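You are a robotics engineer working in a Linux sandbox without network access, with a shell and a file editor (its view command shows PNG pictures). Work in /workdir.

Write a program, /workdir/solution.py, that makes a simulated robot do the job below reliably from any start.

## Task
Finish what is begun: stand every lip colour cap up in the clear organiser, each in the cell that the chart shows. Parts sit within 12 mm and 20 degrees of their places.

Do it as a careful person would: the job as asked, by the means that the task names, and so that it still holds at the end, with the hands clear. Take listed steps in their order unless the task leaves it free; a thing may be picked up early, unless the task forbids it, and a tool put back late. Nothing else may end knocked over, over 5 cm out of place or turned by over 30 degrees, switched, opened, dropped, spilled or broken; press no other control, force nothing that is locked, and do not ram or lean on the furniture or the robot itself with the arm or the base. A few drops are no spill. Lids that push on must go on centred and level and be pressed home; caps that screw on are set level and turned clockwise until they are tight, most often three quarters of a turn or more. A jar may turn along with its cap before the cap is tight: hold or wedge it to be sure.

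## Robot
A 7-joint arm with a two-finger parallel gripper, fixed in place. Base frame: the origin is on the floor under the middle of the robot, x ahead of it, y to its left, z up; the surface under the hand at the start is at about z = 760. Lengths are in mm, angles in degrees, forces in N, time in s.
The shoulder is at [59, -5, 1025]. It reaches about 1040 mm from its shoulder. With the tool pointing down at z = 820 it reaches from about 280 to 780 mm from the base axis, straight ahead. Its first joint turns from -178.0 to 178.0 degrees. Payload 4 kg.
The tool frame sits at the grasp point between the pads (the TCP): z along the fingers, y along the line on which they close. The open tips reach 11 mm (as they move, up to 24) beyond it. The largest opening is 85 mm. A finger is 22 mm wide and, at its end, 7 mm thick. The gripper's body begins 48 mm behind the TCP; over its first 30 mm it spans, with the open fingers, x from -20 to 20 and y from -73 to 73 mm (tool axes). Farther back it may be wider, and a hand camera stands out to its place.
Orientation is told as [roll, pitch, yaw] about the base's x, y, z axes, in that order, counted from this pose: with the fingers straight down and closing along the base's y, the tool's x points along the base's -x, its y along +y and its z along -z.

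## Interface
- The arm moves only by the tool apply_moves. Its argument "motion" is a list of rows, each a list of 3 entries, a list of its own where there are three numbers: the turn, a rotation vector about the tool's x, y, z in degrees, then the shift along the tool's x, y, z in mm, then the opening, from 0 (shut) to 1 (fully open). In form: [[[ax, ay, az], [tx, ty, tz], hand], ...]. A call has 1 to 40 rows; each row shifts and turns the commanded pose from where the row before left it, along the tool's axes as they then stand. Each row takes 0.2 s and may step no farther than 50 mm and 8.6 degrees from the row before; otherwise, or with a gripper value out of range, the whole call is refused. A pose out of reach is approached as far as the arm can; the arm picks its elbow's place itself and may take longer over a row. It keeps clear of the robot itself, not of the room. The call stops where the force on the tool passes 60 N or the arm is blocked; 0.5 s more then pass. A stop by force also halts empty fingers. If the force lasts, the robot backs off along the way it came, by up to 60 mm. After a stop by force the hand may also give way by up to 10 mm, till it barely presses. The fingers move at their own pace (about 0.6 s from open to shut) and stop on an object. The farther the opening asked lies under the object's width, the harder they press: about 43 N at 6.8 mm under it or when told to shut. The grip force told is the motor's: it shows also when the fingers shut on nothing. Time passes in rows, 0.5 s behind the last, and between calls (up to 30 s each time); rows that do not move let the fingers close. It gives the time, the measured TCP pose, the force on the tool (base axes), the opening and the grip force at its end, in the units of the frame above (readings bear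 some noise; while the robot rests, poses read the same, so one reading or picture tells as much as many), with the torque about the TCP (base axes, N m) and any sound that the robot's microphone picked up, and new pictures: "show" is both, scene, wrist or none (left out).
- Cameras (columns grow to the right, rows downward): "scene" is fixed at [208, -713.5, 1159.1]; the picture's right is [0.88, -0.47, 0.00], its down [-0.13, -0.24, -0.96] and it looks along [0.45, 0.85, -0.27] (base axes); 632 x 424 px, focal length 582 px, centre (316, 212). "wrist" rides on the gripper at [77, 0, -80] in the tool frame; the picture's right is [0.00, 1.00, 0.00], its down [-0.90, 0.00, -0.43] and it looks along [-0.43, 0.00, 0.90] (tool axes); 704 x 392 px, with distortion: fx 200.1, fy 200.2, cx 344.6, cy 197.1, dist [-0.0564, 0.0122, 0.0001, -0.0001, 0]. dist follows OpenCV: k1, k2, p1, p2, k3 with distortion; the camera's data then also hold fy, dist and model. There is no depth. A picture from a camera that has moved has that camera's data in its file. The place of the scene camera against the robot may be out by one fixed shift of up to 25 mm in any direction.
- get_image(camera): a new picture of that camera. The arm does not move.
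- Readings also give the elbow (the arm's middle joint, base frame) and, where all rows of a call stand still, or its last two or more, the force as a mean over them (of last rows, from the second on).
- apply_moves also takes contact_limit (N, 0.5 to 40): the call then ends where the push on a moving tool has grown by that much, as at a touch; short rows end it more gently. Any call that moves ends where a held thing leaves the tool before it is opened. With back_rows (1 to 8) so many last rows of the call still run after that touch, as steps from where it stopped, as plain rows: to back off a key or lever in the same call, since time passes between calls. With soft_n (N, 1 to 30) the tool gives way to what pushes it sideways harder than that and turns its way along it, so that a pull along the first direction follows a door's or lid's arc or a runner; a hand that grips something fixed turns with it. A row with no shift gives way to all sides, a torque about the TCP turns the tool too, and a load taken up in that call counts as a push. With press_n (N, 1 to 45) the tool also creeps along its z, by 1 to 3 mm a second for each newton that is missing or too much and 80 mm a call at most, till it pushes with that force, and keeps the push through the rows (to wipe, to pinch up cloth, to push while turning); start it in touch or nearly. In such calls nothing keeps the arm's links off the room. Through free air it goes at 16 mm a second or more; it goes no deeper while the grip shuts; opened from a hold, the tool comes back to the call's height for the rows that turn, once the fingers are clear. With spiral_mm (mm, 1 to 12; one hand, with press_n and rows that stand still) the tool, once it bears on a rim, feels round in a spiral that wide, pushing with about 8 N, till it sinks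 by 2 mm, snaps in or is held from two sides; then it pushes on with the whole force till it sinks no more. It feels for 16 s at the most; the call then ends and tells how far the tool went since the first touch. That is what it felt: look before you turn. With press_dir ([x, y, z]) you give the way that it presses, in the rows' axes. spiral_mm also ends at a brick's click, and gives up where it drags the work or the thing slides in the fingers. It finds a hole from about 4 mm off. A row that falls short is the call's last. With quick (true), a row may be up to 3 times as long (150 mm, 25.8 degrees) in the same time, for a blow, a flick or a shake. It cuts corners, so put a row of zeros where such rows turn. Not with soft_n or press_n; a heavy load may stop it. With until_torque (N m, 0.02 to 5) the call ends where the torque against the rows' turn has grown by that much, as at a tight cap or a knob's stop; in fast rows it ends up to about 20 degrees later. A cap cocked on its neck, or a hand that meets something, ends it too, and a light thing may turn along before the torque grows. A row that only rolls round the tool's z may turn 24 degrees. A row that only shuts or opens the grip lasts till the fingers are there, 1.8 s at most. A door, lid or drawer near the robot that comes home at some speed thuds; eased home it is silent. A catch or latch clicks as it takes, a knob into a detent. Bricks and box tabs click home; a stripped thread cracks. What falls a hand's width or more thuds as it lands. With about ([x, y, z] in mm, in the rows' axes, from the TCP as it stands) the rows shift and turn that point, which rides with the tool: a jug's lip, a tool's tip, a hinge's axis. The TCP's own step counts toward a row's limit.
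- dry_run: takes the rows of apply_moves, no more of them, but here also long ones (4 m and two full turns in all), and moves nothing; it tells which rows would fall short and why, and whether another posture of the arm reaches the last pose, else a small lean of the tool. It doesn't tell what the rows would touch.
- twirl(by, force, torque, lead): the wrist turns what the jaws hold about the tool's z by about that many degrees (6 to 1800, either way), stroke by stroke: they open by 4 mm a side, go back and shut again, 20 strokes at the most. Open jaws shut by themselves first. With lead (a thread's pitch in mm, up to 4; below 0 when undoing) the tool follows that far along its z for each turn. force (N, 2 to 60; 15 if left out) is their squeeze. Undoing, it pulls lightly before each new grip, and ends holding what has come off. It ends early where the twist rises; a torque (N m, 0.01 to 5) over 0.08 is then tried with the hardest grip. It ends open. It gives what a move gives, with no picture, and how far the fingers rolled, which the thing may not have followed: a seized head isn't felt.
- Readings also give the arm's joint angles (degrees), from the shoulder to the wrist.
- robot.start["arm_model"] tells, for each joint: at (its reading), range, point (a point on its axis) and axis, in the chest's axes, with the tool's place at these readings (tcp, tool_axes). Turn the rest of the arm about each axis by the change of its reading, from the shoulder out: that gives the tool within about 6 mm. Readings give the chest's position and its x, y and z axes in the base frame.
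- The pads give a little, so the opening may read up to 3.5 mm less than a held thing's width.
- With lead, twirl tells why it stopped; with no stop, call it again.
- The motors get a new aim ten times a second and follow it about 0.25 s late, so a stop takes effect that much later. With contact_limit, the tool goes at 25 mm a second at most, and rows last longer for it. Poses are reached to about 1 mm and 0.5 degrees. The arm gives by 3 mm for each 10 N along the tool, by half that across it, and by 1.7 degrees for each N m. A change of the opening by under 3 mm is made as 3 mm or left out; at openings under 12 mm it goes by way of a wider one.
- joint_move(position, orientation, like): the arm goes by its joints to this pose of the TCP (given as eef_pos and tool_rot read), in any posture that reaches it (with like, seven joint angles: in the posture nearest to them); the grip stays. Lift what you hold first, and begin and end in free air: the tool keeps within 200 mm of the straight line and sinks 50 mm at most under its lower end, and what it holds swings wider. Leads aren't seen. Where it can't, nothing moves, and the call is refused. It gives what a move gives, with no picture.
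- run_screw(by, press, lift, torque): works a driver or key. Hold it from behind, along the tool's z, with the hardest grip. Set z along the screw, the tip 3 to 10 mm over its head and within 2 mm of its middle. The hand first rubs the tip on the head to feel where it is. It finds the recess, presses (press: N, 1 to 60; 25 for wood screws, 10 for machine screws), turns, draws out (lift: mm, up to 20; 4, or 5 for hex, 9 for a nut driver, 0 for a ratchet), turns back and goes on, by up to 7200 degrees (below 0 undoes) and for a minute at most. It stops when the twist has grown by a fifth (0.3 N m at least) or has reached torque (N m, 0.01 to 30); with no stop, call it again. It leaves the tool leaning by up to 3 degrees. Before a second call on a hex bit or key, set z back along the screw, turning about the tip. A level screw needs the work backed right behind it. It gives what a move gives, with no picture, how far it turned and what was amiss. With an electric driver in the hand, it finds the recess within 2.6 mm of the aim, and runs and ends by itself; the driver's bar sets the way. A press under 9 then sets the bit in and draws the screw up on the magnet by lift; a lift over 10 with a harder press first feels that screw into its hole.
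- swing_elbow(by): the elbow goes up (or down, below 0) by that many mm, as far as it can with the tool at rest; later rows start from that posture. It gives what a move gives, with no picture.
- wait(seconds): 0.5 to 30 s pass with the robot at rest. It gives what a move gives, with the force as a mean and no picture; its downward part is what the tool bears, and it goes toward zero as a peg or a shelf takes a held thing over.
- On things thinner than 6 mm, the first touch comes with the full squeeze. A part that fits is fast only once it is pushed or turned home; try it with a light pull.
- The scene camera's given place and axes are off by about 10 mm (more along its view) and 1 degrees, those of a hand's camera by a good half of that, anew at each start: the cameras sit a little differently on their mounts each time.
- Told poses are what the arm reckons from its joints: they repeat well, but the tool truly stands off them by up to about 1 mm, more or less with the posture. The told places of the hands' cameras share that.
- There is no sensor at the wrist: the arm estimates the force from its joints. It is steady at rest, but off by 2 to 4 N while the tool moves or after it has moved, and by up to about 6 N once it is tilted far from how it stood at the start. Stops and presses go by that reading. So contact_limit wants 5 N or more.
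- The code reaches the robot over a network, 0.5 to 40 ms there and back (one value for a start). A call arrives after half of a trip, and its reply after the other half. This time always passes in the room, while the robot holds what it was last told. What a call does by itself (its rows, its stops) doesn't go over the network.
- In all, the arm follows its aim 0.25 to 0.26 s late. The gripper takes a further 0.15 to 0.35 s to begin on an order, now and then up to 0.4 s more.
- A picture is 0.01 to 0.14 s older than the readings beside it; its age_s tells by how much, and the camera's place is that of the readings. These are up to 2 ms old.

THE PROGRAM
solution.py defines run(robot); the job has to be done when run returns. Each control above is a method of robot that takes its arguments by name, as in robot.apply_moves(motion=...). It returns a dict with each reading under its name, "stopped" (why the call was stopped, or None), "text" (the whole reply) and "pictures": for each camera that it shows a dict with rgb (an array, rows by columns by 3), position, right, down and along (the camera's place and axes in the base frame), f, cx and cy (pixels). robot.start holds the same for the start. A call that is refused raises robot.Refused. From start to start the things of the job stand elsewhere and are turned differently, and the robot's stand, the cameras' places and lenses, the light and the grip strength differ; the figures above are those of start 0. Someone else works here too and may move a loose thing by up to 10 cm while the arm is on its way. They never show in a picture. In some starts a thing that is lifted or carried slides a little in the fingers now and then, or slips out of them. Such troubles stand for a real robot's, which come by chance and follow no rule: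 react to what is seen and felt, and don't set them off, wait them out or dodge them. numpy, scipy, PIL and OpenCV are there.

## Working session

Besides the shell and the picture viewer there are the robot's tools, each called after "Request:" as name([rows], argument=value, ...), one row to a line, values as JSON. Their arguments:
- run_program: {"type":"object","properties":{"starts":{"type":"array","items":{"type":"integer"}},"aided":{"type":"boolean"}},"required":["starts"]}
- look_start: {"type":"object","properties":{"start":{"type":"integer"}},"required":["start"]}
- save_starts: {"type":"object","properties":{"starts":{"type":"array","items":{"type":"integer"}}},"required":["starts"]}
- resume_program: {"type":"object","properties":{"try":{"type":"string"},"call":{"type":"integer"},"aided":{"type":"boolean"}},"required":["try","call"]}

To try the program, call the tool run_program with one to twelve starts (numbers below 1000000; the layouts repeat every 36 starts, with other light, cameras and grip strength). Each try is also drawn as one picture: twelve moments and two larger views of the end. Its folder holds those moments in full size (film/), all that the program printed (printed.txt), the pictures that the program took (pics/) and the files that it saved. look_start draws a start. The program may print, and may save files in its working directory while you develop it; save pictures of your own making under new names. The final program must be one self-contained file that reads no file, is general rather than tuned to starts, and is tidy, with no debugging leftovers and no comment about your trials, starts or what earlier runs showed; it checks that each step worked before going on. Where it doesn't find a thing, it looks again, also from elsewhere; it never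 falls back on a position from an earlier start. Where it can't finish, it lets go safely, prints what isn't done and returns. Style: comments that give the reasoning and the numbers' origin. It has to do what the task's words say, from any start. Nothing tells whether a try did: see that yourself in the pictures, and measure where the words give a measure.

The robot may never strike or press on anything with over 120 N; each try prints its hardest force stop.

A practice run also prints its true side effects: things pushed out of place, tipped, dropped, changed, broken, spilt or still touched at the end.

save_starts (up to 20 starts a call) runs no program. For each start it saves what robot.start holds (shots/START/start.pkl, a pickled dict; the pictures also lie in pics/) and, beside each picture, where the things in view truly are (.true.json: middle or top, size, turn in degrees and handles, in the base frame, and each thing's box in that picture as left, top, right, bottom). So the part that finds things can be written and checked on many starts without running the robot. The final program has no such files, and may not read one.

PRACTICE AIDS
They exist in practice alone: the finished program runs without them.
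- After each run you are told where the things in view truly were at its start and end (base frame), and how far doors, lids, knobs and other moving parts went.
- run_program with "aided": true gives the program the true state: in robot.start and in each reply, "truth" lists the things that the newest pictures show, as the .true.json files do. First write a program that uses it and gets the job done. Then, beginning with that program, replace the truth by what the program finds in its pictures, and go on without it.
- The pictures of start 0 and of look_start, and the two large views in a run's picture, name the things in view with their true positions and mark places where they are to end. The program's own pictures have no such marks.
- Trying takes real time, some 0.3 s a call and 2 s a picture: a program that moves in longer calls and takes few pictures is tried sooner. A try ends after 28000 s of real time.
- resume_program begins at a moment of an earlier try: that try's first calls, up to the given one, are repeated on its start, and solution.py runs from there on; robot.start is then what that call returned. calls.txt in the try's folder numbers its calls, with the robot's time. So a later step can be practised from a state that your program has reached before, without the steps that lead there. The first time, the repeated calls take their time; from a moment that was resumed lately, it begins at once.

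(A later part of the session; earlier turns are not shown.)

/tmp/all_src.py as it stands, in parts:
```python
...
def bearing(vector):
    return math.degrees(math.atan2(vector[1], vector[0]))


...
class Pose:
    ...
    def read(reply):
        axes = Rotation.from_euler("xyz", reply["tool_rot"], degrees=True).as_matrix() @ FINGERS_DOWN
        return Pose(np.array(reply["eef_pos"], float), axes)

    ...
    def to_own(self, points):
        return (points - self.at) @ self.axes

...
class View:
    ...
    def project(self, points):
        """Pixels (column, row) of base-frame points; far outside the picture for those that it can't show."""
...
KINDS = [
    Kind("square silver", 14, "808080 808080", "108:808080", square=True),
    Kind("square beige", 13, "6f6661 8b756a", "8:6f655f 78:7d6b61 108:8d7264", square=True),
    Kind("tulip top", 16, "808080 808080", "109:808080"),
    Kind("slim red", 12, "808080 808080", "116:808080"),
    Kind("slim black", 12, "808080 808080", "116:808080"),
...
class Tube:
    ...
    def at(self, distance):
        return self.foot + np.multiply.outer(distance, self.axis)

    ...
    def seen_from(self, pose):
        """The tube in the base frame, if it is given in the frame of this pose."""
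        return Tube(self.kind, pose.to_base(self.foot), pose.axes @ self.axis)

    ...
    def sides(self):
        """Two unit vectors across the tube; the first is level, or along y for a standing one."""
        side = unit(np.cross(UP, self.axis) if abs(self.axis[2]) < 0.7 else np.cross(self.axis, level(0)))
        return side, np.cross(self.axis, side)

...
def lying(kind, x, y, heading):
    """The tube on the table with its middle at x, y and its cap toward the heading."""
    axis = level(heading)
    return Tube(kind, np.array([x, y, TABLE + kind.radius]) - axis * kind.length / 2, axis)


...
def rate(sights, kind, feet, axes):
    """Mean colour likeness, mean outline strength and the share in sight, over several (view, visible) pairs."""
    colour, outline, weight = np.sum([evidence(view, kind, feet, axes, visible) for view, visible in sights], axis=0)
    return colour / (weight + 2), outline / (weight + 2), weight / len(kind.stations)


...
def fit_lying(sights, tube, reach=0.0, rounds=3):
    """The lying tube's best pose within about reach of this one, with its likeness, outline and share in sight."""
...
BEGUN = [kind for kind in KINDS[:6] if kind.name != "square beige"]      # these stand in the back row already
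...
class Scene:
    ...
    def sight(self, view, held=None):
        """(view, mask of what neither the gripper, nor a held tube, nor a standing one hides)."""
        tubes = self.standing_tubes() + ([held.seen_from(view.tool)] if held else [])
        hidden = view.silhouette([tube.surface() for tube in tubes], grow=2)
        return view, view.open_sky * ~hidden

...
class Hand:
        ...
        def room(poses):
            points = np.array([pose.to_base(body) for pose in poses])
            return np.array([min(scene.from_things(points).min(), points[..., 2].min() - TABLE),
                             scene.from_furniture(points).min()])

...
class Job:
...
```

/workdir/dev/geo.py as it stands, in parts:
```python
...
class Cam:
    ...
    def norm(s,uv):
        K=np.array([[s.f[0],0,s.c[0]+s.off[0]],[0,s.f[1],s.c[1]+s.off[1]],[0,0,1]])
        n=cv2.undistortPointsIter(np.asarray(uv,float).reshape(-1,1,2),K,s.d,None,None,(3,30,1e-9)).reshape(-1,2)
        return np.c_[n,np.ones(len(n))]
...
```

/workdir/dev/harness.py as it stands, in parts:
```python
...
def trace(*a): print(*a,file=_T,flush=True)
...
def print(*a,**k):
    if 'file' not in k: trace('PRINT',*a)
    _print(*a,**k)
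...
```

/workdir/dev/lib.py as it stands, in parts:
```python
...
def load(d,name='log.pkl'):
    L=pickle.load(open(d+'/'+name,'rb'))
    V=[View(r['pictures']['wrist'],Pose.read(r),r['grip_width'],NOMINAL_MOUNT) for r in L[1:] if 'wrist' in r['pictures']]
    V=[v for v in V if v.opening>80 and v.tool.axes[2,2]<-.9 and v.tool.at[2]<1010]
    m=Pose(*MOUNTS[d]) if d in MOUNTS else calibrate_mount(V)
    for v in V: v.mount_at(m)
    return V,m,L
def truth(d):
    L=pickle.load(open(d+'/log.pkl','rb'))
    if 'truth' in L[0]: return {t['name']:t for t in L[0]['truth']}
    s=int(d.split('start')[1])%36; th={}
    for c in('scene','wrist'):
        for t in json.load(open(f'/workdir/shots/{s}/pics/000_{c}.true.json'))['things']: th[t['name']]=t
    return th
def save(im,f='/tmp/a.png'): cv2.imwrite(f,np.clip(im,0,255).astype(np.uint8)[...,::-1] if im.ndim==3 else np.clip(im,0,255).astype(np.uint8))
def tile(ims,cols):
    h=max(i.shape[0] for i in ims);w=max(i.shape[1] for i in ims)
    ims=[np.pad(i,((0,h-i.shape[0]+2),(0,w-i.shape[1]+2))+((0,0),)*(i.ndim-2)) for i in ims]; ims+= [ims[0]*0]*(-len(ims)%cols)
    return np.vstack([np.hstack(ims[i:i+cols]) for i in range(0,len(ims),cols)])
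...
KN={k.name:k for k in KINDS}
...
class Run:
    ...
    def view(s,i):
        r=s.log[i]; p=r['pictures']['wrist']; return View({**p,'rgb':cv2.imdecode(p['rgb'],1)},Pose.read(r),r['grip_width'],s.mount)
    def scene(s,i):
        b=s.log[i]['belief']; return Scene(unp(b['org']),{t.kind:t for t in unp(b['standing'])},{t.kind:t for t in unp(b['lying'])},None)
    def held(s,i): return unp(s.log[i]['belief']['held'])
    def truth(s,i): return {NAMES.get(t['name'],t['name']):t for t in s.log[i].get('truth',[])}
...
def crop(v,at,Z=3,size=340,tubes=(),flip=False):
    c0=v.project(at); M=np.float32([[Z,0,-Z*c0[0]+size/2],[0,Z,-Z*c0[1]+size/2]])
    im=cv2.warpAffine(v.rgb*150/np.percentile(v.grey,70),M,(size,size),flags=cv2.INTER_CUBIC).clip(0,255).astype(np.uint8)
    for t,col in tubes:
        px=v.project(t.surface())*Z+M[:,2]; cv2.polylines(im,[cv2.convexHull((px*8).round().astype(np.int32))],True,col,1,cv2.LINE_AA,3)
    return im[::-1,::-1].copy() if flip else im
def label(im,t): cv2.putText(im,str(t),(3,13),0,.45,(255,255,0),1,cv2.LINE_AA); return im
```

View /tmp/a.png

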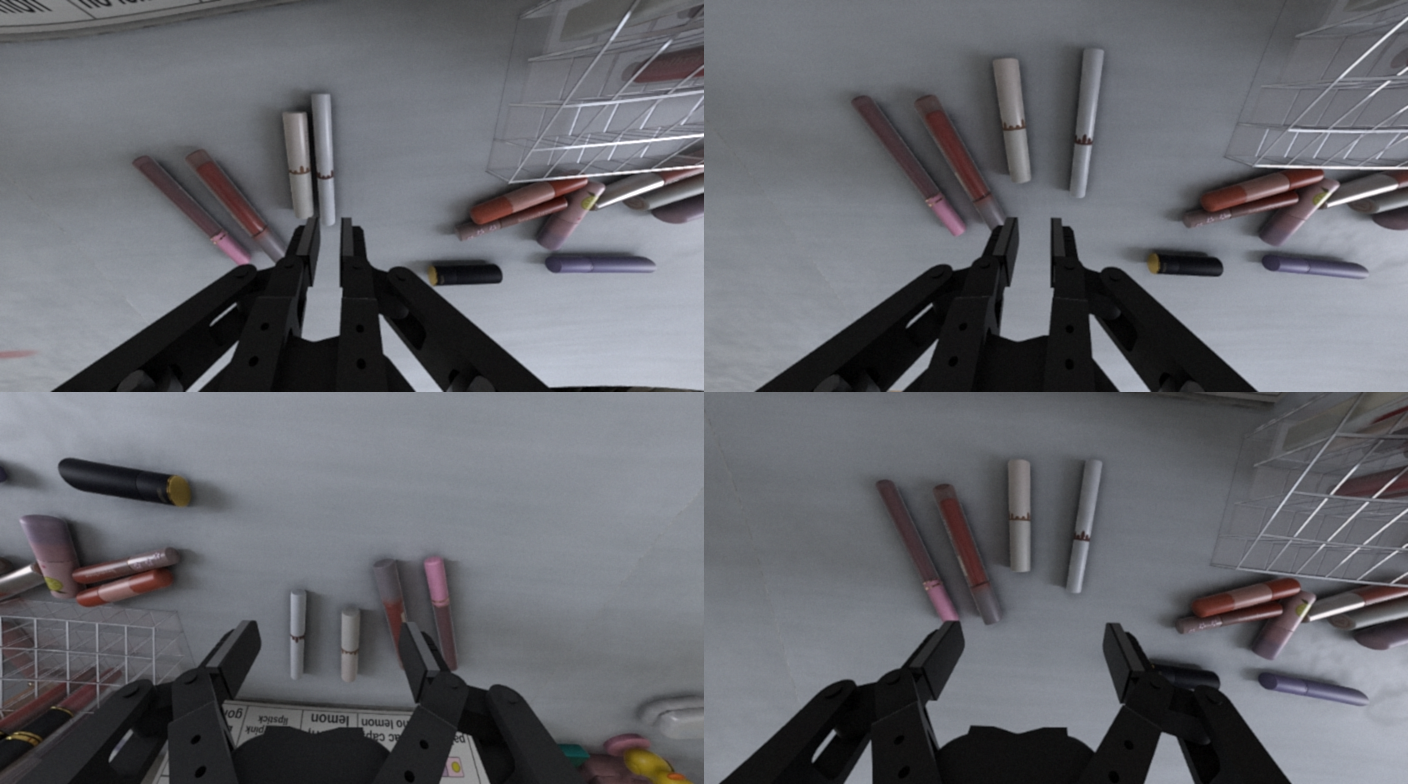

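```bash
cd /workdir; python - <<'E'
import re,glob,collections
W=collections.defaultdict(list)
for f in sorted(glob.glob('runs/015*/trace.txt')):
    cur=None;got=False
    for l in open(f):
        m=re.search(r'> Job.pick <(.*?) \[',l)
        if m: cur=m[1];got=False
        m=re.search(r' g ([\d.]+) ([\d.]+)',l)
        if m and cur and not got and float(m[2])>10 and float(m[1])>5: W[cur].append((float(m[1]),f[14:17]));got=True
        if 'Job.pick ->' in l: cur=None
exec(open('dev/lib.py').read())
for k,v in W.items(): print(k,KN[k].width,' '.join('%.1f'%a for a,_ in sorted(v)))
E
grep -h "seating ->" runs/015_start10[0-3]/trace.txt | awk '{printf "%s%s ", $3,$4}' | fold -w 200 | head -8; sed -n '1346,1420p' runs/015_start101/trace.txt | grep -v "fit_lying\|-> None" | sed 's/  */ /g; s/ w[0-9]* c[0-9]*//; s/ J \[[^]]*\]//' | cut -c1-130 | head -60
```

```text
square beige 13 11.8 11.8 11.9 11.9 11.9 11.9 11.9 11.9 12.0 12.0 12.0 12.0 12.0 12.0 12.0 12.2 12.2
mauve, pink cap 14 13.4 13.6 13.9 13.9 13.9 13.9 13.9 13.9 14.0 14.0 14.1 14.1 14.1 14.1
dark red, grey cap 17 17.0 17.0 17.1 17.1 17.2 17.2 17.2 17.2 17.2 17.2 17.3 17.3 17.3 17.7
short, black cap 16 15.7 15.8 15.9 15.9 15.9 15.9 15.9 16.0 16.0 16.0 16.1 16.1 16.1
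long, black cap 16 15.8 15.8 15.9 15.9 15.9 15.9 15.9 16.0 16.0 16.0 16.1 16.1 16.1 16.3 16.3 16.3
slim white, crusted 12.5 12.3 12.4 12.4 12.5 12.5 12.5 12.5 12.5 12.5 12.5 12.6 12.6 12.8
long, all pink 16 15.7 15.8 15.8 15.9 15.9 15.9 15.9 15.9 15.9 16.0 16.0 16.1 16.1 16.1 16.1
lilac cap, no lemon 18 17.9 17.9 17.9 17.9 18.0 18.0 18.1 18.2 18.3 18.4 18.4 18.5 18.5
all purple 17 16.6 16.6 16.6 16.6 16.8 16.8 16.8 16.8 16.8 16.8 16.8 16.8 16.8 16.8 16.8 16.8 16.8
red stripes 18 17.9 17.9 17.9 17.9 18.0 18.0 18.0 18.0 18.1 18.1 18.2 18.2
cream, crusted 16 15.8 15.9 15.9 16.0 16.0 16.1 16.1 16.1
coral and pink 16 15.9 15.9 16.3 16.3 16.3 16.3 16.3 16.3 16.5 16.5 16.5
flowers on the cap 13.5 13.4 13.4 13.5 13.6 13.6 13.6 13.6 13.7 13.7 13.7
red, silver cap 15 15.1 15.1 15.1 15.1 15.2 15.2 15.2 15.2 15.2 15.4 15.4 15.5
pale pink, lemon 18 18.0 18.1 18.1 18.1 18.2 18.2 18.3 18.4 18.4 18.4 18.4 18.5 18.5
black lipstick 20 19.8 19.9 20.0 20.0 20.0 20.0 20.0 20.1 20.1
peach, lemon 18 17.9 17.9 17.9 18.0 18.0 18.2 18.2 18.3 18.3 18.5
square pink lipstick 20.5 19.8 19.8 19.8 19.9 19.9 20.0 20.0 20.0 20.0 20.0 20.1 20.1
brown, gold cap 16.5 16.3 16.3 16.3 16.3 16.3 16.5 16.5 16.6 16.6 16.6 16.6 16.6 16.6 16.8 16.8 16.8
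(6.50,0) (0.50,0) (0.50,0) (0.50,0) (0.50,-0.75) (0.50,-0.50) (0.50,0) (0.50,0) (0.50,0) (0.50,0) (2.00,-1.38) (0.50,0.50) (3.50,1.00) (0.50,0) (17.00,0) (0.50,0) (15.50,0) (14.00,0) (6.50,0) (0.50,0)
 (0.50,0) (0.50,0) (0.50,0) (0.50,-0.50) (0.50,0) (0.50,0) (0.50,0) (0.50,0) (0.50,-1.38) (0.50,0.50) (3.50,1.00) (0.50,0) (15.50,0) (0.50,0) (15.50,0) (14.00,0) (6.50,0) (0.50,0) (0.50,0) (0.50,0) (0
.50,-0.75) (0.50,-0.50) (0.50,0) (0.50,0) (0.50,0) (0.50,0) (0.50,-1.38) (0.50,0.50) (3.50,2.00) (0.50,0) (17.00,0) (0.50,0) (15.50,0) (14.00,0) (8.00,0) (0.50,0) (0.50,0) (0.50,0) (0.50,-0.75) (0.50,
-0.50) (0.50,0) (0.50,0) (0.50,0) (0.50,0) (0.50,-1.38) (0.50,0.50) (3.50,1.00) (0.50,0) (17.00,0) (0.50,0) (15.50,0) (14.00,0) > Job.stand_up brown, gold cap
>> Job.advance brown, gold cap
 carrying_grip -> G(P[ 747.7 -260.5 786.8][ 0. -12. -2.6] w24.5 room3.0 cost0.2) 0.1s
>>> Job.pick <brown, gold cap [ 752.6 -260.7 768.2] h-2.6 z0.00> G(P[ 747.7 -260.5 786.8][ 0. -12. -2.6] w24.5 room3.0 cost0.2)
 #677 apply [578.8, -65.1, 921.5] [0.0, -27.9, -2.2] F [-1.0, -1.4, 0.2] g 24.3 0.0 
 #678 joint [650.3, -128.9, 884.2] [-0.5, -20.2, 0.9] F [-2.8, -0.1, 1.3] g 24.3 0.0 
 #679 joint [681.7, -237.6, 831.3] [0.1, -12.1, -2.6] F [-1.8, -1.1, 1.6] g 24.3 0.1 
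 #680 apply [747.7, -260.8, 831.6] [0.0, -12.0, -2.5] F [-1.5, -0.8, 1.8] g 24.3 0.0 PIC 
>>>> Job.refit <brown, gold cap [ 752.6 -260.7 768.2] h-2.6 z0.00>
 Job.refit -> <brown, gold cap [ 753.9 -259.5 768.2] h-3.0 z0.00> 0.0s
 carrying_grip -> G(P[ 748.9 -259.3 786.8][ 0. -12. -3.] w24.5 room3.0 cost-0.5) 0.1s
 #681 apply [748.8, -259.0, 813.7] [0.0, -12.1, -3.0] F [-0.7, -1.4, 0.2] g 24.3 0.1 
 #682 apply [748.5, -258.8, 785.8] [0.0, -12.1, -3.0] F [-0.4, -1.3, 1.8] g 24.3 0.0 
 #683 apply [748.7, -259.1, 787.1] [-0.4, -11.9, -2.9] F [-0.4, -1.8, 1.2] g 16.6 25.7 
 #684 apply [748.7, -259.2, 831.2] [0.3, -11.8, -3.1] F [-1.0, -1.8, 0.3] g 16.6 26.0 PIC 
 Job.pick -> True 1.1s
>>> Job.lay_down 
 free_spot -> P[ 669.9 -221.6 787.1][ 0. -12. 161.7] 0.2s
 #685 apply [683.1, -235.3, 831.4] [0.3, -11.7, -3.1] F [-0.5, -2.2, 0.7] g 16.6 25.8 
 #686 joint [674.2, -221.3, 827.7] [-2.0, -4.4, 53.2] F [-0.9, -2.0, 0.6] g 16.6 25.9 
 #687 joint [660.1, -213.8, 826.6] [2.3, -4.4, 107.8] F [0.7, -1.5, 1.0] g 16.6 25.8 
 #688 joint [641.7, -212.3, 832.1] [0.2, -12.1, 161.6] F [0.3, 0.1, 0.4] g 16.6 26.3 
 #689 apply [669.6, -221.1, 808.5] [-0.3, -11.9, 161.7] F [-0.1, -1.6, 1.1] g 16.3 25.8 PIC 
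 #690 apply [670.0, -222.1, 787.7] [0.2, -12.1, 161.6] F [-1.1, -0.8, 1.1] g 16.3 25.7 
 #691 apply [670.0, -221.7, 832.8] [0.0, -11.8, 161.7] F [0.2, -1.8, 0.7] g 26.2 0.0 
>> Job.advance brown, gold cap
 standing_grip -> G(P[ 619.9 -205.5 781.5][ 0. 62. 161.6] w24.5 room3.0 cost0.0) 0.0s
>>> Job.pick <brown, gold cap [ 665. -220.5 768.2] h161.6 z0.00> G(P[ 619.9 -205.5 781.5][ 0. 62. 161.6] w24.5 room3.0 cost0.0)
 #692 joint [718.4, -253.6, 835.8] [1.9, 12.9, 161.1] F [-2.2, -1.5, 0.1] g 26.9 0.1 
 #693 joint [704.2, -251.1, 889.6] [2.1, 37.3, 161.9] F [-1.8, -2.0, -0.3] g 26.2 0.2 
 #694 joint [619.5, -205.6, 987.0] [0.2, 62.0, 161.7] F [-1.5, -3.1, -0.9] g 26.9 0.0 
 #695 apply [620.1, -205.4, 825.1] [0.4, 62.0, 161.8] F [-2.2, -2.8, 1.1] g 84.8 0.0 PIC 
>>>> Job.refit <brown, gold cap [ 665. -220.5 768.2] h161.6 z0.00>
 Job.refit -> <brown, gold cap [ 665.3 -219.7 768.2] h160.0 z0.00> 0.0s
 standing_grip -> G(P[ 620.6 -203.4 781.5][ 0. 62. 160.] w24.5 room3.0 cost0.0) 0.0s
 #696 apply [620.7, -202.8, 808.6] [-0.7, 62.1, 159.9] F [-2.3, -2.9, 1.0] g 24.3 0.0 
 #697 apply [620.9, -204.0, 781.2] [0.3, 61.9, 160.3] F [-1.6, -1.8, 1.0] g 24.3 0.0 
 #698 apply [621.0, -204.0, 781.3] [0.3, 61.9, 160.3] F [-1.4, -1.7, 1.3] g 16.6 25.1 
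 #699 apply [620.2, -203.5, 827.0] [0.3, 61.9, 160.3] F [-3.2, -2.3, -2.1] g 16.6 25.8 PIC 
 Job.pick -> True 1.8s
>>> Job.insert 
 #700 joint [613.4, -213.0, 836.7] [-41.5, 30.8, 93.5] F [-2.0, -2.1, -1.2] g 16.6 25.9 
 #701 joint [597.8, -176.1, 865.7] [-37.0, -9.5, 53.3] F [-2.5, -2.6, -1.2] g 16.6 26.0 
 #702 joint [576.9, -88.2, 920.9] [-0.2, -28.1, -1.5] F [-1.5, -2.5, 0.4] g 16.6 25.5 
 #703 apply [646.8, -99.3, 896.2] [0.1, -28.2, -2.2] F [-2.5, -1.9, 0.2] g 16.6 25.8 PIC 
 fit_organiser -> (P[699.1 -38. 760. ][180. 0. 178.2], 0.23) 0.0s
PRINT Looking again: the organiser is no longer where it was.
>> Job.survey 
 #704 apply [576.6, -88.3, 897.1] [0.2, -28.1, -2.3] F [-1.9, -2.3, -0.1] g 16.3 25.7 
 #705 joint [582.8, -131.7, 920.4] [-22.1, -14.3, 62.3] F [-2.8, -0.4, 0.2] g 16.3 25.7 
 #706 joint [573.1, -190.6, 946.1] [-21.5, 10.1, 118.3] F [-1.5, 0.0, 0.9] g 16.3 25.6 
 #707 joint [544.6, -260.0, 974.8] [-0.1, 20.2, 179.9] F [-1.5, -0.1, 0.8] g 16.3 25.3 
 #708 apply [545.8, -259.8, 975.0] [0.3, 19.8, -180.0] F [-2.3, -0.8, 0.5] g 16.3 26.5 PIC 
 #709 apply [704.5, -260.1, 975.0] [0.0, 20.2, -180.0] F [-2.1, -1.4, 0.7] g 16.3 25.7 PIC 
 #710 apply [704.7, -69.1, 975.9] [-0.1, 19.7, -179.9] F [-1.4, -2.3, 0.9] g 16.3 25.8 PIC 
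 #711 apply [545.0, -70.8, 974.5] [-0.1, 19.9, 179.9] F [-0.9, -1.3, 1.5] g 16.3 26.2 PIC 
 #712 apply [544.7, 120.5, 975.3] [-0.1, 20.2, -180.0] F [-0.9, -3.4, 0.9] g 16.3 26.1 PIC 
 #713 apply [704.6, 120.1, 975.2] [0.0, 20.2, -179.9] F [-2.3, -0.8, 0.7] g 16.3 25.5 PIC 
 #714 apply [584.9, 310.4, 974.7] [0.0, 19.8, -179.8] F [-1.3, -2.5, 1.5] g 16.3 26.0 PIC 
 fit_organiser -> (P[698.3 -37.7 760. ][-180. 0. 177.5], 0.45) 0.3s
```

```bash
cd /workdir; awk 'NR>1420' runs/015_start101/trace.txt | grep -n "seating\|Job.insert\|STOP\|lay_down" | cut -c1-150 | head -20; tail -32 runs/015_start101/trace.txt | grep -v "fit_lying\|-> None" | sed 's/  */ /g; s/ w[0-9]* c[0-9]*//; s/ J \[[^]]*\]//' | cut -c1-130 | head -5; ls runs/015_start101 runs/015_start101/film
```

```text
15:>> Job.lay_down 
36:>>> Job.insert 
122:>> Job.lay_down 
143:>>> Job.insert 
322:>> Job.lay_down 
366:>>> Job.insert 
400:>> Job.lay_down 
421:>>> Job.insert 
468:>> Job.lay_down 
489:>>> Job.insert 
549:>> Job.lay_down 
570:>>> Job.insert 
 #1136 joint [655.0, -96.5, 1000.0] [-0.3, -25.0, 0.3] F [-1.7, -0.9, 2.0] g 85.1 0.1 
 #1137 apply [656.0, -96.2, 1000.5] [0.3, -25.0, -0.3] F [-2.1, -1.1, 1.1] g 85.1 0.1 PIC 
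> Job.survey 
 #1138 joint [608.0, -137.7, 987.1] [-19.2, -12.3, 60.8] F [-1.8, -1.2, 1.2] g 85.1 0.1 
 #1139 joint [563.7, -167.6, 978.5] [-19.1, 9.2, 117.1] F [-0.6, -1.4, 0.9] g 85.1 0.1 
runs/015_start101:
calls.txt
film
film.png
log.pkl
pics
printed.txt
solution.py
trace.txt

runs/015_start101/film:
00_0s.png
01_63s.png
02_146s.png
03_236s.png
04_368s.png
05_699s.png
06_865s.png
07_1188s.png
08_1464s.png
09_1804s.png
10_2464s.png
11_2612s.png
```

```bash
cd /workdir; cat > /tmp/t.py <<'E'
exec(open('/workdir/dev/lib.py').read())
R=Run('015_start101'); last=None
for i,r in enumerate(R.log):
    if i<676: continue
    t=R.truth(i).get('brown, gold cap')
    if t is None or 'belief' not in r or 'wrist' not in r['pictures']: continue
    h=R.held(i); P=Pose.read(r); c=np.array(t['centre'])
    key=P.to_own(c) if h else c
    if last is None or np.linalg.norm(key-last)>.8: print(i,r['call'][0][:5],'held' if h else 'free',key,t['tilt'],t.get('foot_top_z'),r['grip_width'],(h.at(20.5),h.seen_from(P).axis[2].round(2)) if h else '')
    last=key
E
python /tmp/t.py | head -70
```

```text
676 apply free [ 739. -258.  768.] 90 [760.0, 776.0] 24.3 
684 apply held [12.55  1.64 17.  ] 90 [804.0, 821.0] 16.6 (array([17.41,  0.  , 15.6 ]), np.float64(-0.0))
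689 apply held [13.13 -1.06 16.14] 90 [781.0, 798.0] 16.3 (array([17.41,  0.  , 15.6 ]), np.float64(-0.0))
695 apply free [ 680. -222.  768.] 90 [758.0, 779.0] 84.8 
699 apply held [17.54 -2.72 60.44] 90 [803.0, 824.0] 16.6 (array([19.56,  0.  , 64.34]), np.float64(-0.0))
703 apply held [18.66  0.66 60.57] 1 [808.0, 860.0] 16.6 (array([19.56,  0.  , 64.34]), np.float64(1.0))
708 apply held [17.73 -2.12 60.58] 48 [899.0, 949.0] 16.3 (array([19.56,  0.  , 64.34]), np.float64(0.67))
713 apply held [17.42 -1.83 60.97] 48 [899.0, 950.0] 16.3 (array([19.56,  0.  , 64.34]), np.float64(0.67))
714 apply held [17.74 -1.47 60.27] 48 [899.0, 949.0] 16.3 (array([19.56,  0.  , 64.34]), np.float64(0.67))
718 apply held [17.5  -1.55 61.31] 48 [899.0, 950.0] 16.3 (array([19.56,  0.  , 64.34]), np.float64(0.67))
719 apply held [17.23 -1.85 60.04] 48 [900.0, 950.0] 16.3 (array([19.56,  0.  , 64.34]), np.float64(0.67))
722 apply held [17.08 -0.91 60.73] 48 [899.0, 950.0] 16.3 (array([19.56,  0.  , 64.34]), np.float64(0.67))
726 apply held [18.14 -1.77 60.38] 48 [899.0, 950.0] 16.3 (array([19.56,  0.  , 64.34]), np.float64(0.67))
730 apply held [17.58 -0.61 60.46] 48 [900.0, 950.0] 16.3 (array([19.56,  0.  , 64.34]), np.float64(0.67))
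735 apply held [17.14 -2.4  60.61] 90 [780.0, 801.0] 16.3 (array([19.56,  0.  , 64.34]), np.float64(-0.01))
739 apply free [586. 405. 768.] 90 [758.0, 779.0] 85.1 
743 apply held [16.5  -3.95 60.63] 90 [803.0, 824.0] 16.6 (array([19.  ,  0.  , 64.38]), np.float64(-0.0))
748 apply held [17.37 -0.08 60.81] 2 [808.0, 861.0] 16.6 (array([19.  ,  0.  , 64.38]), np.float64(1.0))
753 apply held [17.21 -2.32 60.54] 48 [899.0, 949.0] 16.6 (array([19.  ,  0.  , 64.38]), np.float64(0.67))
755 apply held [16.49 -2.05 60.22] 48 [900.0, 950.0] 16.6 (array([19.  ,  0.  , 64.38]), np.float64(0.67))
756 apply held [17.27 -2.02 60.49] 48 [899.0, 949.0] 16.6 (array([19.  ,  0.  , 64.38]), np.float64(0.67))
757 apply held [16.64 -1.41 61.03] 48 [898.0, 949.0] 16.6 (array([19.  ,  0.  , 64.38]), np.float64(0.67))
762 apply held [17.49 -1.97 60.43] 48 [898.0, 949.0] 16.6 (array([19.  ,  0.  , 64.38]), np.float64(0.67))
766 apply held [17.67 -0.8  60.24] 49 [900.0, 950.0] 16.3 (array([19.  ,  0.  , 64.38]), np.float64(0.67))
771 apply held [18.1  -1.5  60.08] 49 [900.0, 950.0] 16.3 (array([19.  ,  0.  , 64.38]), np.float64(0.66))
772 apply held [17.94 -2.31 60.62] 49 [898.0, 948.0] 16.3 (array([19.  ,  0.  , 64.38]), np.float64(0.67))
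773 apply held [16.86 -2.01 60.66] 49 [900.0, 951.0] 16.3 (array([19.  ,  0.  , 64.38]), np.float64(0.67))
776 apply held [17.35 -1.76 59.74] 49 [900.0, 950.0] 16.3 (array([19.  ,  0.  , 64.38]), np.float64(0.67))
777 apply held [16.36 -1.24 59.92] 48 [900.0, 950.0] 16.3 (array([19.  ,  0.  , 64.38]), np.float64(0.67))
```

```bash
cd /workdir; sed -i 's/>.8: print/>3: print/; s/20.5/26/' /tmp/t.py; python /tmp/t.py | sed 's/array//; s/np.float64//' | tail -32 | cut -c1-140; grep -n "lay_down" -A14 runs/015_start101/trace.txt | tail -95 | grep "#" | grep apply | sed 's/  */ /g; s/ w[0-9]* c[0-9]*//; s/ J \[[^]]*\]//' | cut -c1-120 | tail -24
```

```text
676 apply free [ 739. -258.  768.] 90 [760.0, 776.0] 24.3 
684 apply held [12.55  1.64 17.  ] 90 [804.0, 821.0] 16.6 (([12.03,  0.  , 16.73]), (-0.0))
695 apply free [ 680. -222.  768.] 90 [758.0, 779.0] 84.8 
699 apply held [17.54 -2.72 60.44] 90 [803.0, 824.0] 16.6 (([16.97,  0.  , 59.49]), (-0.0))
703 apply held [18.66  0.66 60.57] 1 [808.0, 860.0] 16.6 (([16.97,  0.  , 59.49]), (1.0))
739 apply free [586. 405. 768.] 90 [758.0, 779.0] 85.1 
743 apply held [16.5  -3.95 60.63] 90 [803.0, 824.0] 16.6 (([16.42,  0.  , 59.53]), (-0.0))
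748 apply held [17.37 -0.08 60.81] 2 [808.0, 861.0] 16.6 (([16.42,  0.  , 59.53]), (1.0))
1439- #735 apply [536.5, 369.2, 803.0] [-0.1, 62.3, -145.7] F [-2.0, -1.8, 3.1] g 16.3 26.5 PIC 
1440- #736 apply [536.9, 368.2, 781.6] [0.1, 61.9, -145.0] F [-1.7, 0.3, 3.1] g 16.3 26.1 
1441- #737 apply [536.0, 368.2, 827.1] [0.1, 61.9, -145.5] F [-2.5, -0.9, 1.2] g 26.2 0.0 
1446- #739 apply [535.7, 368.1, 826.4] [-0.2, 62.3, -145.3] F [-2.2, -0.8, 1.8] g 85.1 0.1 PIC 
1546- #807 apply [536.6, 368.5, 803.9] [0.5, 62.3, -145.2] F [-2.0, -0.9, 2.4] g 16.3 26.2 PIC 
1547- #808 apply [536.9, 368.5, 782.2] [-0.2, 61.8, -145.3] F [-2.4, -2.3, 4.9] g 16.3 25.9 
1548- #809 apply [536.3, 368.5, 826.5] [-0.2, 61.8, -145.8] F [-2.0, -0.5, -0.3] g 26.2 0.1 
1553- #811 apply [536.6, 367.8, 826.6] [0.3, 62.2, -144.9] F [-2.3, -0.7, 0.4] g 85.1 0.0 PIC 
1746- #943 apply [577.3, 298.6, 803.4] [0.4, 62.3, -152.4] F [-2.9, -1.7, 1.5] g 16.3 25.7 PIC 
1747- #944 apply [578.3, 298.3, 782.5] [0.4, 62.4, -152.4] F [-2.9, -1.3, 6.1] g 16.3 26.3 
1748- #945 apply [578.0, 297.5, 825.4] [-0.2, 61.7, -152.9] F [-1.9, -1.7, 0.6] g 26.2 0.1 
1824- #979 apply [536.1, 368.3, 803.3] [-0.3, 62.3, -145.5] F [-2.9, -1.9, 2.4] g 16.3 26.3 PIC 
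1825- #980 apply [535.3, 368.7, 782.0] [0.1, 61.9, -145.7] F [-1.2, -1.1, 4.1] g 16.3 25.7 
1826- #981 apply [536.2, 367.9, 826.9] [0.0, 61.9, -145.2] F [-1.8, -1.5, 0.6] g 26.2 0.0 
1831- #983 apply [535.1, 368.9, 827.4] [0.0, 61.9, -145.7] F [-2.2, -2.2, 1.2] g 85.1 0.1 PIC 
1892- #1024 apply [535.8, 368.5, 803.0] [-0.1, 61.9, -145.3] F [-2.6, -1.4, 2.8] g 16.3 25.6 PIC 
1893- #1025 apply [536.9, 368.1, 782.5] [-0.3, 62.3, -146.1] F [-1.4, -1.8, 2.9] g 16.3 25.9 
1894- #1026 apply [535.3, 368.4, 827.0] [1.0, 62.0, -144.4] F [-2.1, -1.0, 0.6] g 26.2 0.0 
1899- #1028 apply [537.3, 367.2, 825.9] [-0.1, 61.8, -145.9] F [-2.4, -0.4, 1.8] g 85.1 0.0 PIC 
1973- #1078 apply [578.2, 297.9, 803.3] [-0.1, 62.1, -152.8] F [-3.1, -1.3, 3.2] g 16.3 25.8 PIC 
1974- #1079 apply [577.9, 298.6, 782.0] [0.3, 61.6, -152.4] F [-2.7, -1.2, 2.7] g 16.3 25.8 
1975- #1080 apply [577.9, 298.2, 826.7] [-0.2, 62.0, -152.9] F [-2.2, -1.1, 0.1] g 26.2 0.1 
1980- #1082 apply [577.6, 298.4, 827.4] [-0.2, 62.0, -152.9] F [-2.3, -1.1, 0.1] g 85.1 0.0 PIC 
```

```bash
cd /workdir; cat > dev/picks.py <<'E'
import re,glob,sys,collections
S=collections.defaultdict(list)
for d in sys.argv[1:]:
    cur=None; o=[]
    for l in open(d+'/trace.txt'):
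        m=re.search(r'> Job.pick <(.*?) \[',l)
        if m: cur=dict(n=m[1],room=float(re.search(r'room(-?[\d.]+)',l)[1]),zs=[],g=None,call=None)
        if not cur: continue
        m=re.search(r'_grip -> G\(P\[ *([-\d.]+) +([-\d.]+) +([-\d.]+) *\].*room(-?[\d.]+)',l)
        if m: cur['room']=float(m[4]); cur['z']=float(m[3])
        m=re.match(r' *#(\d+) \w+ .*?\[[-\d.]+, [-\d.]+, ([\d.]+)\].* g ([\d.]+) ([\d.]+)',l)
        if m:
            cur['zs'].append(float(m[2])); cur['call']=cur['call'] or m[1]
            if float(m[4])>10: cur['g']=float(m[3])
        if 'Job.pick ->' in l:
            ok='True' in l; dz=min(cur['zs'])-cur.get('z',0)
            if dz<20: S[round(cur['room'])].append(ok)
            if not ok: o.append('#%s %s r%.1f dz%.0f g%s'%(cur['call'],cur['n'][:9],cur['room'],dz,cur['g']))
            cur=None
    print(d[5:],len(o),' | '.join(o[:14]))
print({k:(sum(v),len(v)) for k,v in sorted(S.items())})
E
python dev/picks.py runs/015_start{100,101,102,103,19,13}
```

```text
015_start100 3 #70 long, bla r-1.0 dz5 gNone | #266 red strip r-4.2 dz7 gNone | #272 red, silv r-0.5 dz7 gNone
015_start101 9 #70 short, bl r-3.7 dz10 gNone | #77 short, bl r-3.0 dz7 gNone | #85 short, bl r-0.9 dz5 gNone | #129 long, bla r-2.0 dz5 gNone | #138 long, bla r-3.7 dz6 gNone | #144 long, bla r-1.0 dz4 gNone | #155 long, bla r-0.4 dz5 gNone | #163 long, bla r0.2 dz4 gNone | #361 cream, cr r-2.4 dz20 gNone
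015_start102 10 #67 short, bl r-0.3 dz10 gNone | #90 short, bl r0.8 dz8 gNone | #97 short, bl r-1.0 dz8 gNone | #105 short, bl r1.5 dz7 gNone | #116 short, bl r-0.0 dz10 gNone | #153 long, bla r-4.0 dz10 gNone | #159 long, bla r-4.4 dz9 gNone | #165 long, bla r-0.7 dz6 gNone | #176 long, bla r-1.7 dz4 gNone | #352 red strip r1.9 dz45 gNone
015_start103 3 #88 short, bl r-2.5 dz11 gNone | #97 long, bla r-0.1 dz4 gNone | #397 all purpl r3.0 dz826 gNone
015_start19 25 #66 short, bl r-3.0 dz8 gNone | #75 short, bl r-1.3 dz7 gNone | #83 short, bl r2.0 dz3 gNone | #111 short, bl r3.0 dz4 gNone | #117 short, bl r3.0 dz6 gNone | #125 short, bl r3.0 dz6 gNone | #130 short, bl r3.0 dz3 gNone | #161 long, bla r-2.6 dz4 gNone | #167 long, bla r-3.8 dz7 gNone | #204 slim whit r-4.3 dz6 gNone | #212 slim whit r-2.3 dz6 gNone | #220 slim whit r-4.1 dz7 gNone | #232 slim whit r-3.9 dz7 gNone | #249 slim whit r-4.2 dz7 gNone
015_start13 9 #52 long, bla r-2.0 dz5 gNone | #71 short, bl r-0.0 dz8 gNone | #82 short, bl r2.7 dz8 gNone | #90 short, bl r3.0 dz5 gNone | #125 long, bla r-0.8 dz4 gNone | #299 red strip r-2.0 dz11 gNone | #306 red strip r-2.0 dz7 gNone | #470 coral and r-1.5 dz6 gNone | #476 flowers o r-4.1 dz12 gNone
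{-4: (3, 18), -3: (1, 4), -2: (1, 9), -1: (2, 9), 0: (4, 11), 1: (8, 9), 2: (7, 10), 3: (197, 207)}
```

```bash
cd /workdir; grep -h -B1 -A1 STOP runs/015_start10[0-3]/trace.txt | grep "#" | sed 's/  */ /g; s/ w[0-9]* c[0-9]*//; s/ J \[[^]]*\]//' | cut -c1-190 | head -36; python - <<'E'
import pickle
L,_=pickle.load(open('/workdir/runs/015_start101/log.pkl','rb'))
for r in L:
    if r.get('stopped'): print(r['text'][:900]); break
E
```

```text
 #104 apply [697.2, -73.8, 866.0] [0.0, -27.9, -1.3] F [0.4, 1.4, 2.3] g 15.8 44.0 STOP stopped in row 20: the force on the tool changed by as much as was asked; the commanded pose now lies 
 #105 apply [697.2, -73.8, 866.0] [0.0, -27.9, -1.3] F [0.4, 1.3, 2.4] g 19.5 0.0 
 #269 apply [627.9, -197.8, 810.5] [-0.1, -0.1, 112.8] F [-0.3, 2.5, -0.8] g 17.5 0.0 
 #270 apply [628.6, -198.3, 791.9] [-0.3, 0.2, 113.4] F [-0.9, 2.5, 1.5] g 17.5 0.1 STOP stopped in row 7: the force on the tool changed by as much as was asked; the commanded pose now lies 
 #271 apply [627.5, -197.9, 830.8] [-0.1, 0.2, 113.4] F [-1.5, 0.1, -0.3] g 17.5 0.0 
 #365 apply [671.3, -98.0, 861.2] [0.0, -27.9, -1.6] F [-1.8, -0.7, 2.3] g 16.5 44.4 STOP stopped in row 19: the force on the tool changed by as much as was asked; the commanded pose now lie
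 #366 apply [671.3, -98.0, 861.2] [0.0, -27.9, -1.6] F [-1.8, -0.8, 1.9] g 20.1 0.1 
 #75 apply [663.3, 122.4, 794.9] [0.0, 0.0, -5.5] F [-3.7, -2.3, 15.0] g 19.2 2.8 
 #76 apply [660.6, 123.7, 820.2] [-0.1, 0.1, -5.0] F [-0.1, -0.5, 1.3] g 16.6 0.0 STOP stopped in row 2: the held thing left the tool; the commanded pose is now the measured one 
 #364 apply [631.9, 50.4, 813.4] [0.1, -12.0, 4.4] F [-1.1, -0.5, -0.4] g 17.9 0.0 
 #365 apply [632.2, 49.9, 807.1] [-0.3, -12.4, 4.1] F [-1.5, -0.9, 0.3] g 17.9 0.1 STOP stopped in row 5: the force on the tool changed by as much as was asked; the commanded pose now lies o
 #366 apply [631.4, 50.5, 832.6] [0.3, -11.7, 4.5] F [-0.3, -1.5, -1.2] g 17.9 0.0 
 #74 apply [678.0, 182.3, 794.6] [-0.1, 0.5, 176.4] F [-2.4, 1.2, 12.2] g 22.9 3.4 
 #75 apply [675.1, 178.2, 821.9] [0.0, -0.3, 175.9] F [0.5, 0.0, -0.8] g 20.3 0.1 STOP stopped in row 2: the held thing left the tool; the commanded pose is now the measured one 
 #120 apply [722.7, 175.0, 795.2] [0.3, -0.4, -15.7] F [-2.0, -1.1, 11.0] g 22.0 2.4 
 #121 apply [719.5, 173.9, 821.0] [-0.2, 0.6, -16.3] F [-0.7, -0.5, 0.5] g 19.7 0.0 STOP stopped in row 2: the held thing left the tool; the commanded pose is now the measured one 
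 #150 apply [747.2, 25.4, 876.9] [0.4, -28.2, -1.2] F [0.7, -0.3, 0.6] g 15.9 38.2 STOP stopped in row 17: the force on the tool changed by as much as was asked; the commanded pose now lies 
 #151 apply [747.3, 25.3, 877.0] [0.3, -28.2, -1.2] F [0.6, -0.1, 0.7] g 19.7 0.1 
 #381 apply [721.9, -48.0, 851.3] [0.2, -27.8, -1.0] F [-0.2, 0.1, 1.2] g 18.0 37.8 STOP stopped in row 19: the force on the tool changed by as much as was asked; the commanded pose now lies
 #382 apply [721.9, -47.9, 851.3] [0.2, -27.8, -1.0] F [-0.1, 0.2, 0.8] g 21.5 0.0 
 #471 apply [720.4, -24.6, 876.3] [-0.1, -28.2, -1.1] F [0.3, 0.3, 0.4] g 13.6 38.5 STOP stopped in row 19: the force on the tool changed by as much as was asked; the commanded pose now lies
 #472 apply [720.3, -24.6, 876.2] [-0.1, -28.2, -1.1] F [0.4, 0.3, -0.2] g 16.8 0.1 
 #501 apply [722.9, 26.0, 879.7] [-0.2, -28.2, -0.8] F [-0.7, -0.2, 2.0] g 16.8 38.3 STOP stopped in row 18: the force on the tool changed by as much as was asked; the commanded pose now lie
 #502 apply [722.8, 26.0, 879.7] [-0.2, -28.2, -0.8] F [-0.7, -0.3, 1.8] g 20.3 0.0 
 #534 apply [700.2, 52.2, 833.6] [-0.2, -28.3, -1.1] F [-0.6, -0.5, 1.1] g 18.3 37.2 STOP stopped in row 19: the force on the tool changed by as much as was asked; the commanded pose now lie
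 #535 apply [700.2, 52.0, 833.6] [-0.2, -28.2, -1.1] F [-0.7, -0.6, 0.7] g 22.0 0.1 
 #594 apply [699.2, 2.4, 837.1] [0.1, -27.7, -0.9] F [1.3, -0.7, 2.8] g 18.3 37.4 STOP stopped in row 19: the force on the tool changed by as much as was asked; the commanded pose now lies o
 #595 apply [699.1, 2.5, 837.1] [0.1, -27.7, -0.9] F [1.1, -0.7, 2.4] g 22.0 0.0 
 #19 apply [661.4, -171.4, 786.6] [0.1, -12.1, 173.2] F [0.2, 1.3, 1.1] g 12.0 19.6 
 #20 apply [661.0, -170.9, 832.1] [-0.3, -11.9, 173.3] F [-0.1, 0.7, -1.0] g 0.0 15.1 PIC STOP stopped in row 3: the held thing left the tool; the commanded pose is now the measured one 
 #94 apply [618.7, 130.6, 810.6] [0.1, 0.0, 173.2] F [-1.8, 0.4, 0.5] g 18.0 0.1 
 #95 apply [620.3, 129.7, 795.7] [-0.6, 0.1, 172.7] F [-1.1, 0.0, 3.0] g 19.2 0.0 STOP stopped in row 7: the force on the tool changed by as much as was asked; the commanded pose now lies on
 #96 apply [619.6, 130.6, 829.1] [-0.2, -0.1, 173.2] F [0.3, 1.7, -0.5] g 18.0 0.1 
 #368 apply [702.1, -50.0, 861.6] [-0.2, -27.7, -1.6] F [-1.1, -1.3, 2.2] g 16.3 20.0 STOP stopped in row 19: the force on the tool changed by as much as was asked; the commanded pose now li
 #369 apply [702.1, -50.0, 861.6] [-0.2, -27.7, -1.6] F [-1.1, -1.5, 1.4] g 19.6 0.1 
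 #1708 joint [636.5, 145.2, 972.0] [-1.6, 14.8, -179.9] F [-1.6, -0.8, -2.0] g 0.0 15.9 STOP the held thing left the tool; the commanded pose is now the measured one [('heard', 'thud')]
clock: 188.9
eef_pos: [660.6, 123.7, 820.2]
tool_rot: [-0.1, 0.1, -5.0]
wrist_force: [-0.1, -0.5, 1.3]
ft_torque: [-0.15, -0.16, -0.07]
grip_width: 16.6
gripper_force: 0.0
joint angles: [3.8, 54.5, -17.0, 64.5, 15.5, 63.2, 154.0]
elbow: [401.0, 17.0, 1270.0]
joints allow a turn about the tool's z of: [360.0, -40.0]
chest position: [-0.1, -0.0, 1024.9]
chest axes: [[1.0, 0.0, 0.0], [0.0, 1.0, 0.0], [0.0, 0.0, 1.0]]
stopped in row 2: the held thing left the tool; the commanded pose is now the measured one
```

```bash
cd /workdir; cat > /tmp/riv.py <<'E'
exec(open('/workdir/dev/lib.py').read())
import collections
out=[]
for d in sys.argv[1:]:
    R=Run(d)
    for i,n,a,r in R.ev:
        if n!='Job.refit' or r is None or 'wrist' not in R.log[i]['pictures']: continue
        t=r; tr=R.truth(i).get(t.kind.name)
        err=None
        if tr: 
            o=np.array(tr['centre'])-t.middle; err=abs(o@t.sides()[0])
        S=R.scene(i); v=R.view(i); s=[S.sight(v)]
        _,c,o,sh=fit_lying(s,t); rv=[]
        for k in KINDS:
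            if k in BEGUN: continue
            for fl in(0,180):
                if k is t.kind and not fl: continue
                best=None
                for al in {0,(k.length-t.kind.length)/2,-(k.length-t.kind.length)/2}:
                    g=lying(k,*(t.middle+al*t.axis)[:2],bearing(t.axis)+fl)
                    cc,oo,ss=rate(s,k,g.foot[None],g.axis[None])
                    if best is None or cc+.35*oo>best[0]: best=(cc+.35*oo,g)
                if best[0]>c+.35*o-.4:
                    _,cc,oo,ss=fit_lying(s,best[1]); rv.append((cc+.35*oo,k.name,fl,cc,oo))
        rv=max(rv,default=(0,'',0,0,0))
        out.append((d,i,t.kind.name,c,o,sh,err,rv))
pickle.dump(out,open('/tmp/riv_%s.pkl'%sys.argv[1],'wb'))
for d,i,n,c,o,sh,err,rv in out:
    m=c+.35*o-rv[0]
    if m<.05 or (err or 0)>3: print(d[4:],i,n,'c%.2f o%.2f sh%.2f'%(c,o,sh),'err',err and round(err,1),'| m%.2f'%m,rv[1],rv[2],'c%.2f o%.2f'%rv[3:])
print(len(out))
E
export OMP_NUM_THREADS=1; (python /tmp/riv.py 015_start100 013_start1 013_start19 > /tmp/o1 &  python /tmp/riv.py 015_start101 015_start13 > /tmp/o2; wait); cat /tmp/o1 /tmp/o2
```

```text
start100 144 slim white, crusted c0.94 o1.43 sh1.00 err 0.2 | m0.03 slim white, crusted 180 c0.88 o1.49
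start100 178 long, all pink c0.76 o0.67 sh1.00 err 2.2 | m-0.01 lilac cap, no lemon 180 c0.68 o0.95
start100 340 coral and pink c0.77 o1.25 sh1.02 err 0.2 | m-0.07 coral and pink 180 c0.78 o1.41
start100 464 black lipstick c0.77 o1.75 sh1.01 err 0.2 | m0.02 black lipstick 180 c0.73 o1.81
start1 48 short, black cap c0.75 o1.23 sh1.00 err 4.0 | m0.18 long, black cap 0 c0.60 o1.14
start1 55 short, black cap c0.74 o1.35 sh1.00 err 4.6 | m0.24 long, black cap 0 c0.57 o1.17
start19 53 short, black cap c0.71 o1.22 sh1.00 err 3.0 | m0.23 long, black cap 0 c0.53 o1.11
start19 57 short, black cap c0.61 o1.55 sh0.84 err 4.0 | m-0.04 long, black cap 0 c0.66 o1.52
start19 60 short, black cap c0.71 o1.23 sh1.00 err 3.4 | m0.19 long, black cap 0 c0.55 o1.12
start19 83 short, black cap c0.70 o1.03 sh0.73 err 4.7 | m0.07 long, black cap 0 c0.59 o1.11
start19 162 slim white, crusted c0.93 o1.51 sh1.00 err 0.4 | m0.04 slim white, crusted 180 c0.89 o1.52
95
start101 73 short, black cap c0.71 o1.26 sh0.91 err 1.6 | m-0.03 long, black cap 0 c0.70 o1.36
start101 89 short, black cap c0.63 o1.26 sh1.00 err 0.7 | m0.01 long, black cap 0 c0.62 o1.27
start101 131 long, black cap c0.77 o0.92 sh1.00 err None | m0.02 short, black cap 0 c0.63 o1.26
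start101 201 slim white, crusted c0.91 o1.64 sh1.00 err 1.1 | m0.05 slim white, crusted 180 c0.85 o1.66
start101 426 coral and pink c0.75 o1.26 sh1.03 err 0.3 | m-0.08 coral and pink 180 c0.73 o1.55
start13 156 long, black cap c0.76 o0.79 sh1.00 err 3.3 | m0.07 short, black cap 0 c0.68 o0.79
start13 472 coral and pink c0.74 o1.64 sh1.00 err 0.2 | m-0.03 coral and pink 180 c0.75 o1.71
start13 557 coral and pink c0.72 o1.78 sh1.00 err 0.1 | m0.05 coral and pink 180 c0.69 o1.74
start13 617 red, silver cap c0.86 o0.71 sh1.00 err 3.6 | m0.15 red stripes 0 c0.73 o0.65
95
```

```bash
cd /workdir; cat > /tmp/t.py <<'E'
exec(open('/workdir/dev/lib.py').read())
ims=[]
for d in ['015_start100','015_start101','015_start13']:
    R=Run(d); tl={}
    for i in R.pics:
        if 'belief' not in R.log[i]: continue
        h=R.held(i)
        if h and h.seen_from(Pose.read(R.log[i])).axis[2]>.99: tl[h.kind.name[:8]]=R.truth(i).get(h.kind.name,{}).get('tilt')
    print(d,tl)
    for nm in('coral and pink','slim white, crusted','black lipstick'):
      for i,n,a,r in [e for e in R.ev if e[1]=='Job.refit' and e[3] is not None and e[3].kind.name==nm][:2]:
        v=R.view(i); im=crop(v,r.middle,2.2,230); p=(v.project(r.top)-v.project(r.middle))*2.2+115; cv2.circle(im,(int(p[0])+22,int(p[1])),3,(0,255,0),-1)
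        ims.append((nm,label(im,f'{d[9:]} {i}')))
save(tile([i for _,i in sorted(ims,key=lambda x:x[0])],6))
E
python /tmp/t.py
```

```text
015_start100 {'square b': None, 'short, b': 1, 'long, bl': None, 'slim whi': 0, 'long, al': 2, 'dark red': None, 'mauve, p': None, 'red stri': 1, 'cream, c': 0, 'coral an': 1, 'flowers ': 0, 'all purp': 1, 'red, sil': 2, 'pale pin': 1, 'black li': 1, 'peach, l': 0, 'lilac ca': 1, 'square p': 1, 'brown, g': 2}
015_start101 {'square b': None, 'short, b': 0, 'long, bl': None, 'slim whi': 0, 'long, al': 0, 'dark red': None, 'mauve, p': None, 'red stri': 1, 'cream, c': 0, 'coral an': 0, 'flowers ': 2, 'all purp': 0, 'red, sil': 2, 'pale pin': 1, 'black li': 1, 'peach, l': 0, 'lilac ca': 1, 'square p': 0, 'brown, g': 2}
015_start13 {'square b': None, 'short, b': 0, 'long, bl': None, 'slim whi': 0, 'long, al': 1, 'dark red': None, 'mauve, p': None, 'red stri': 0, 'cream, c': 0, 'flowers ': 1, 'all purp': 0, 'red, sil': 13, 'pale pin': 0}
```

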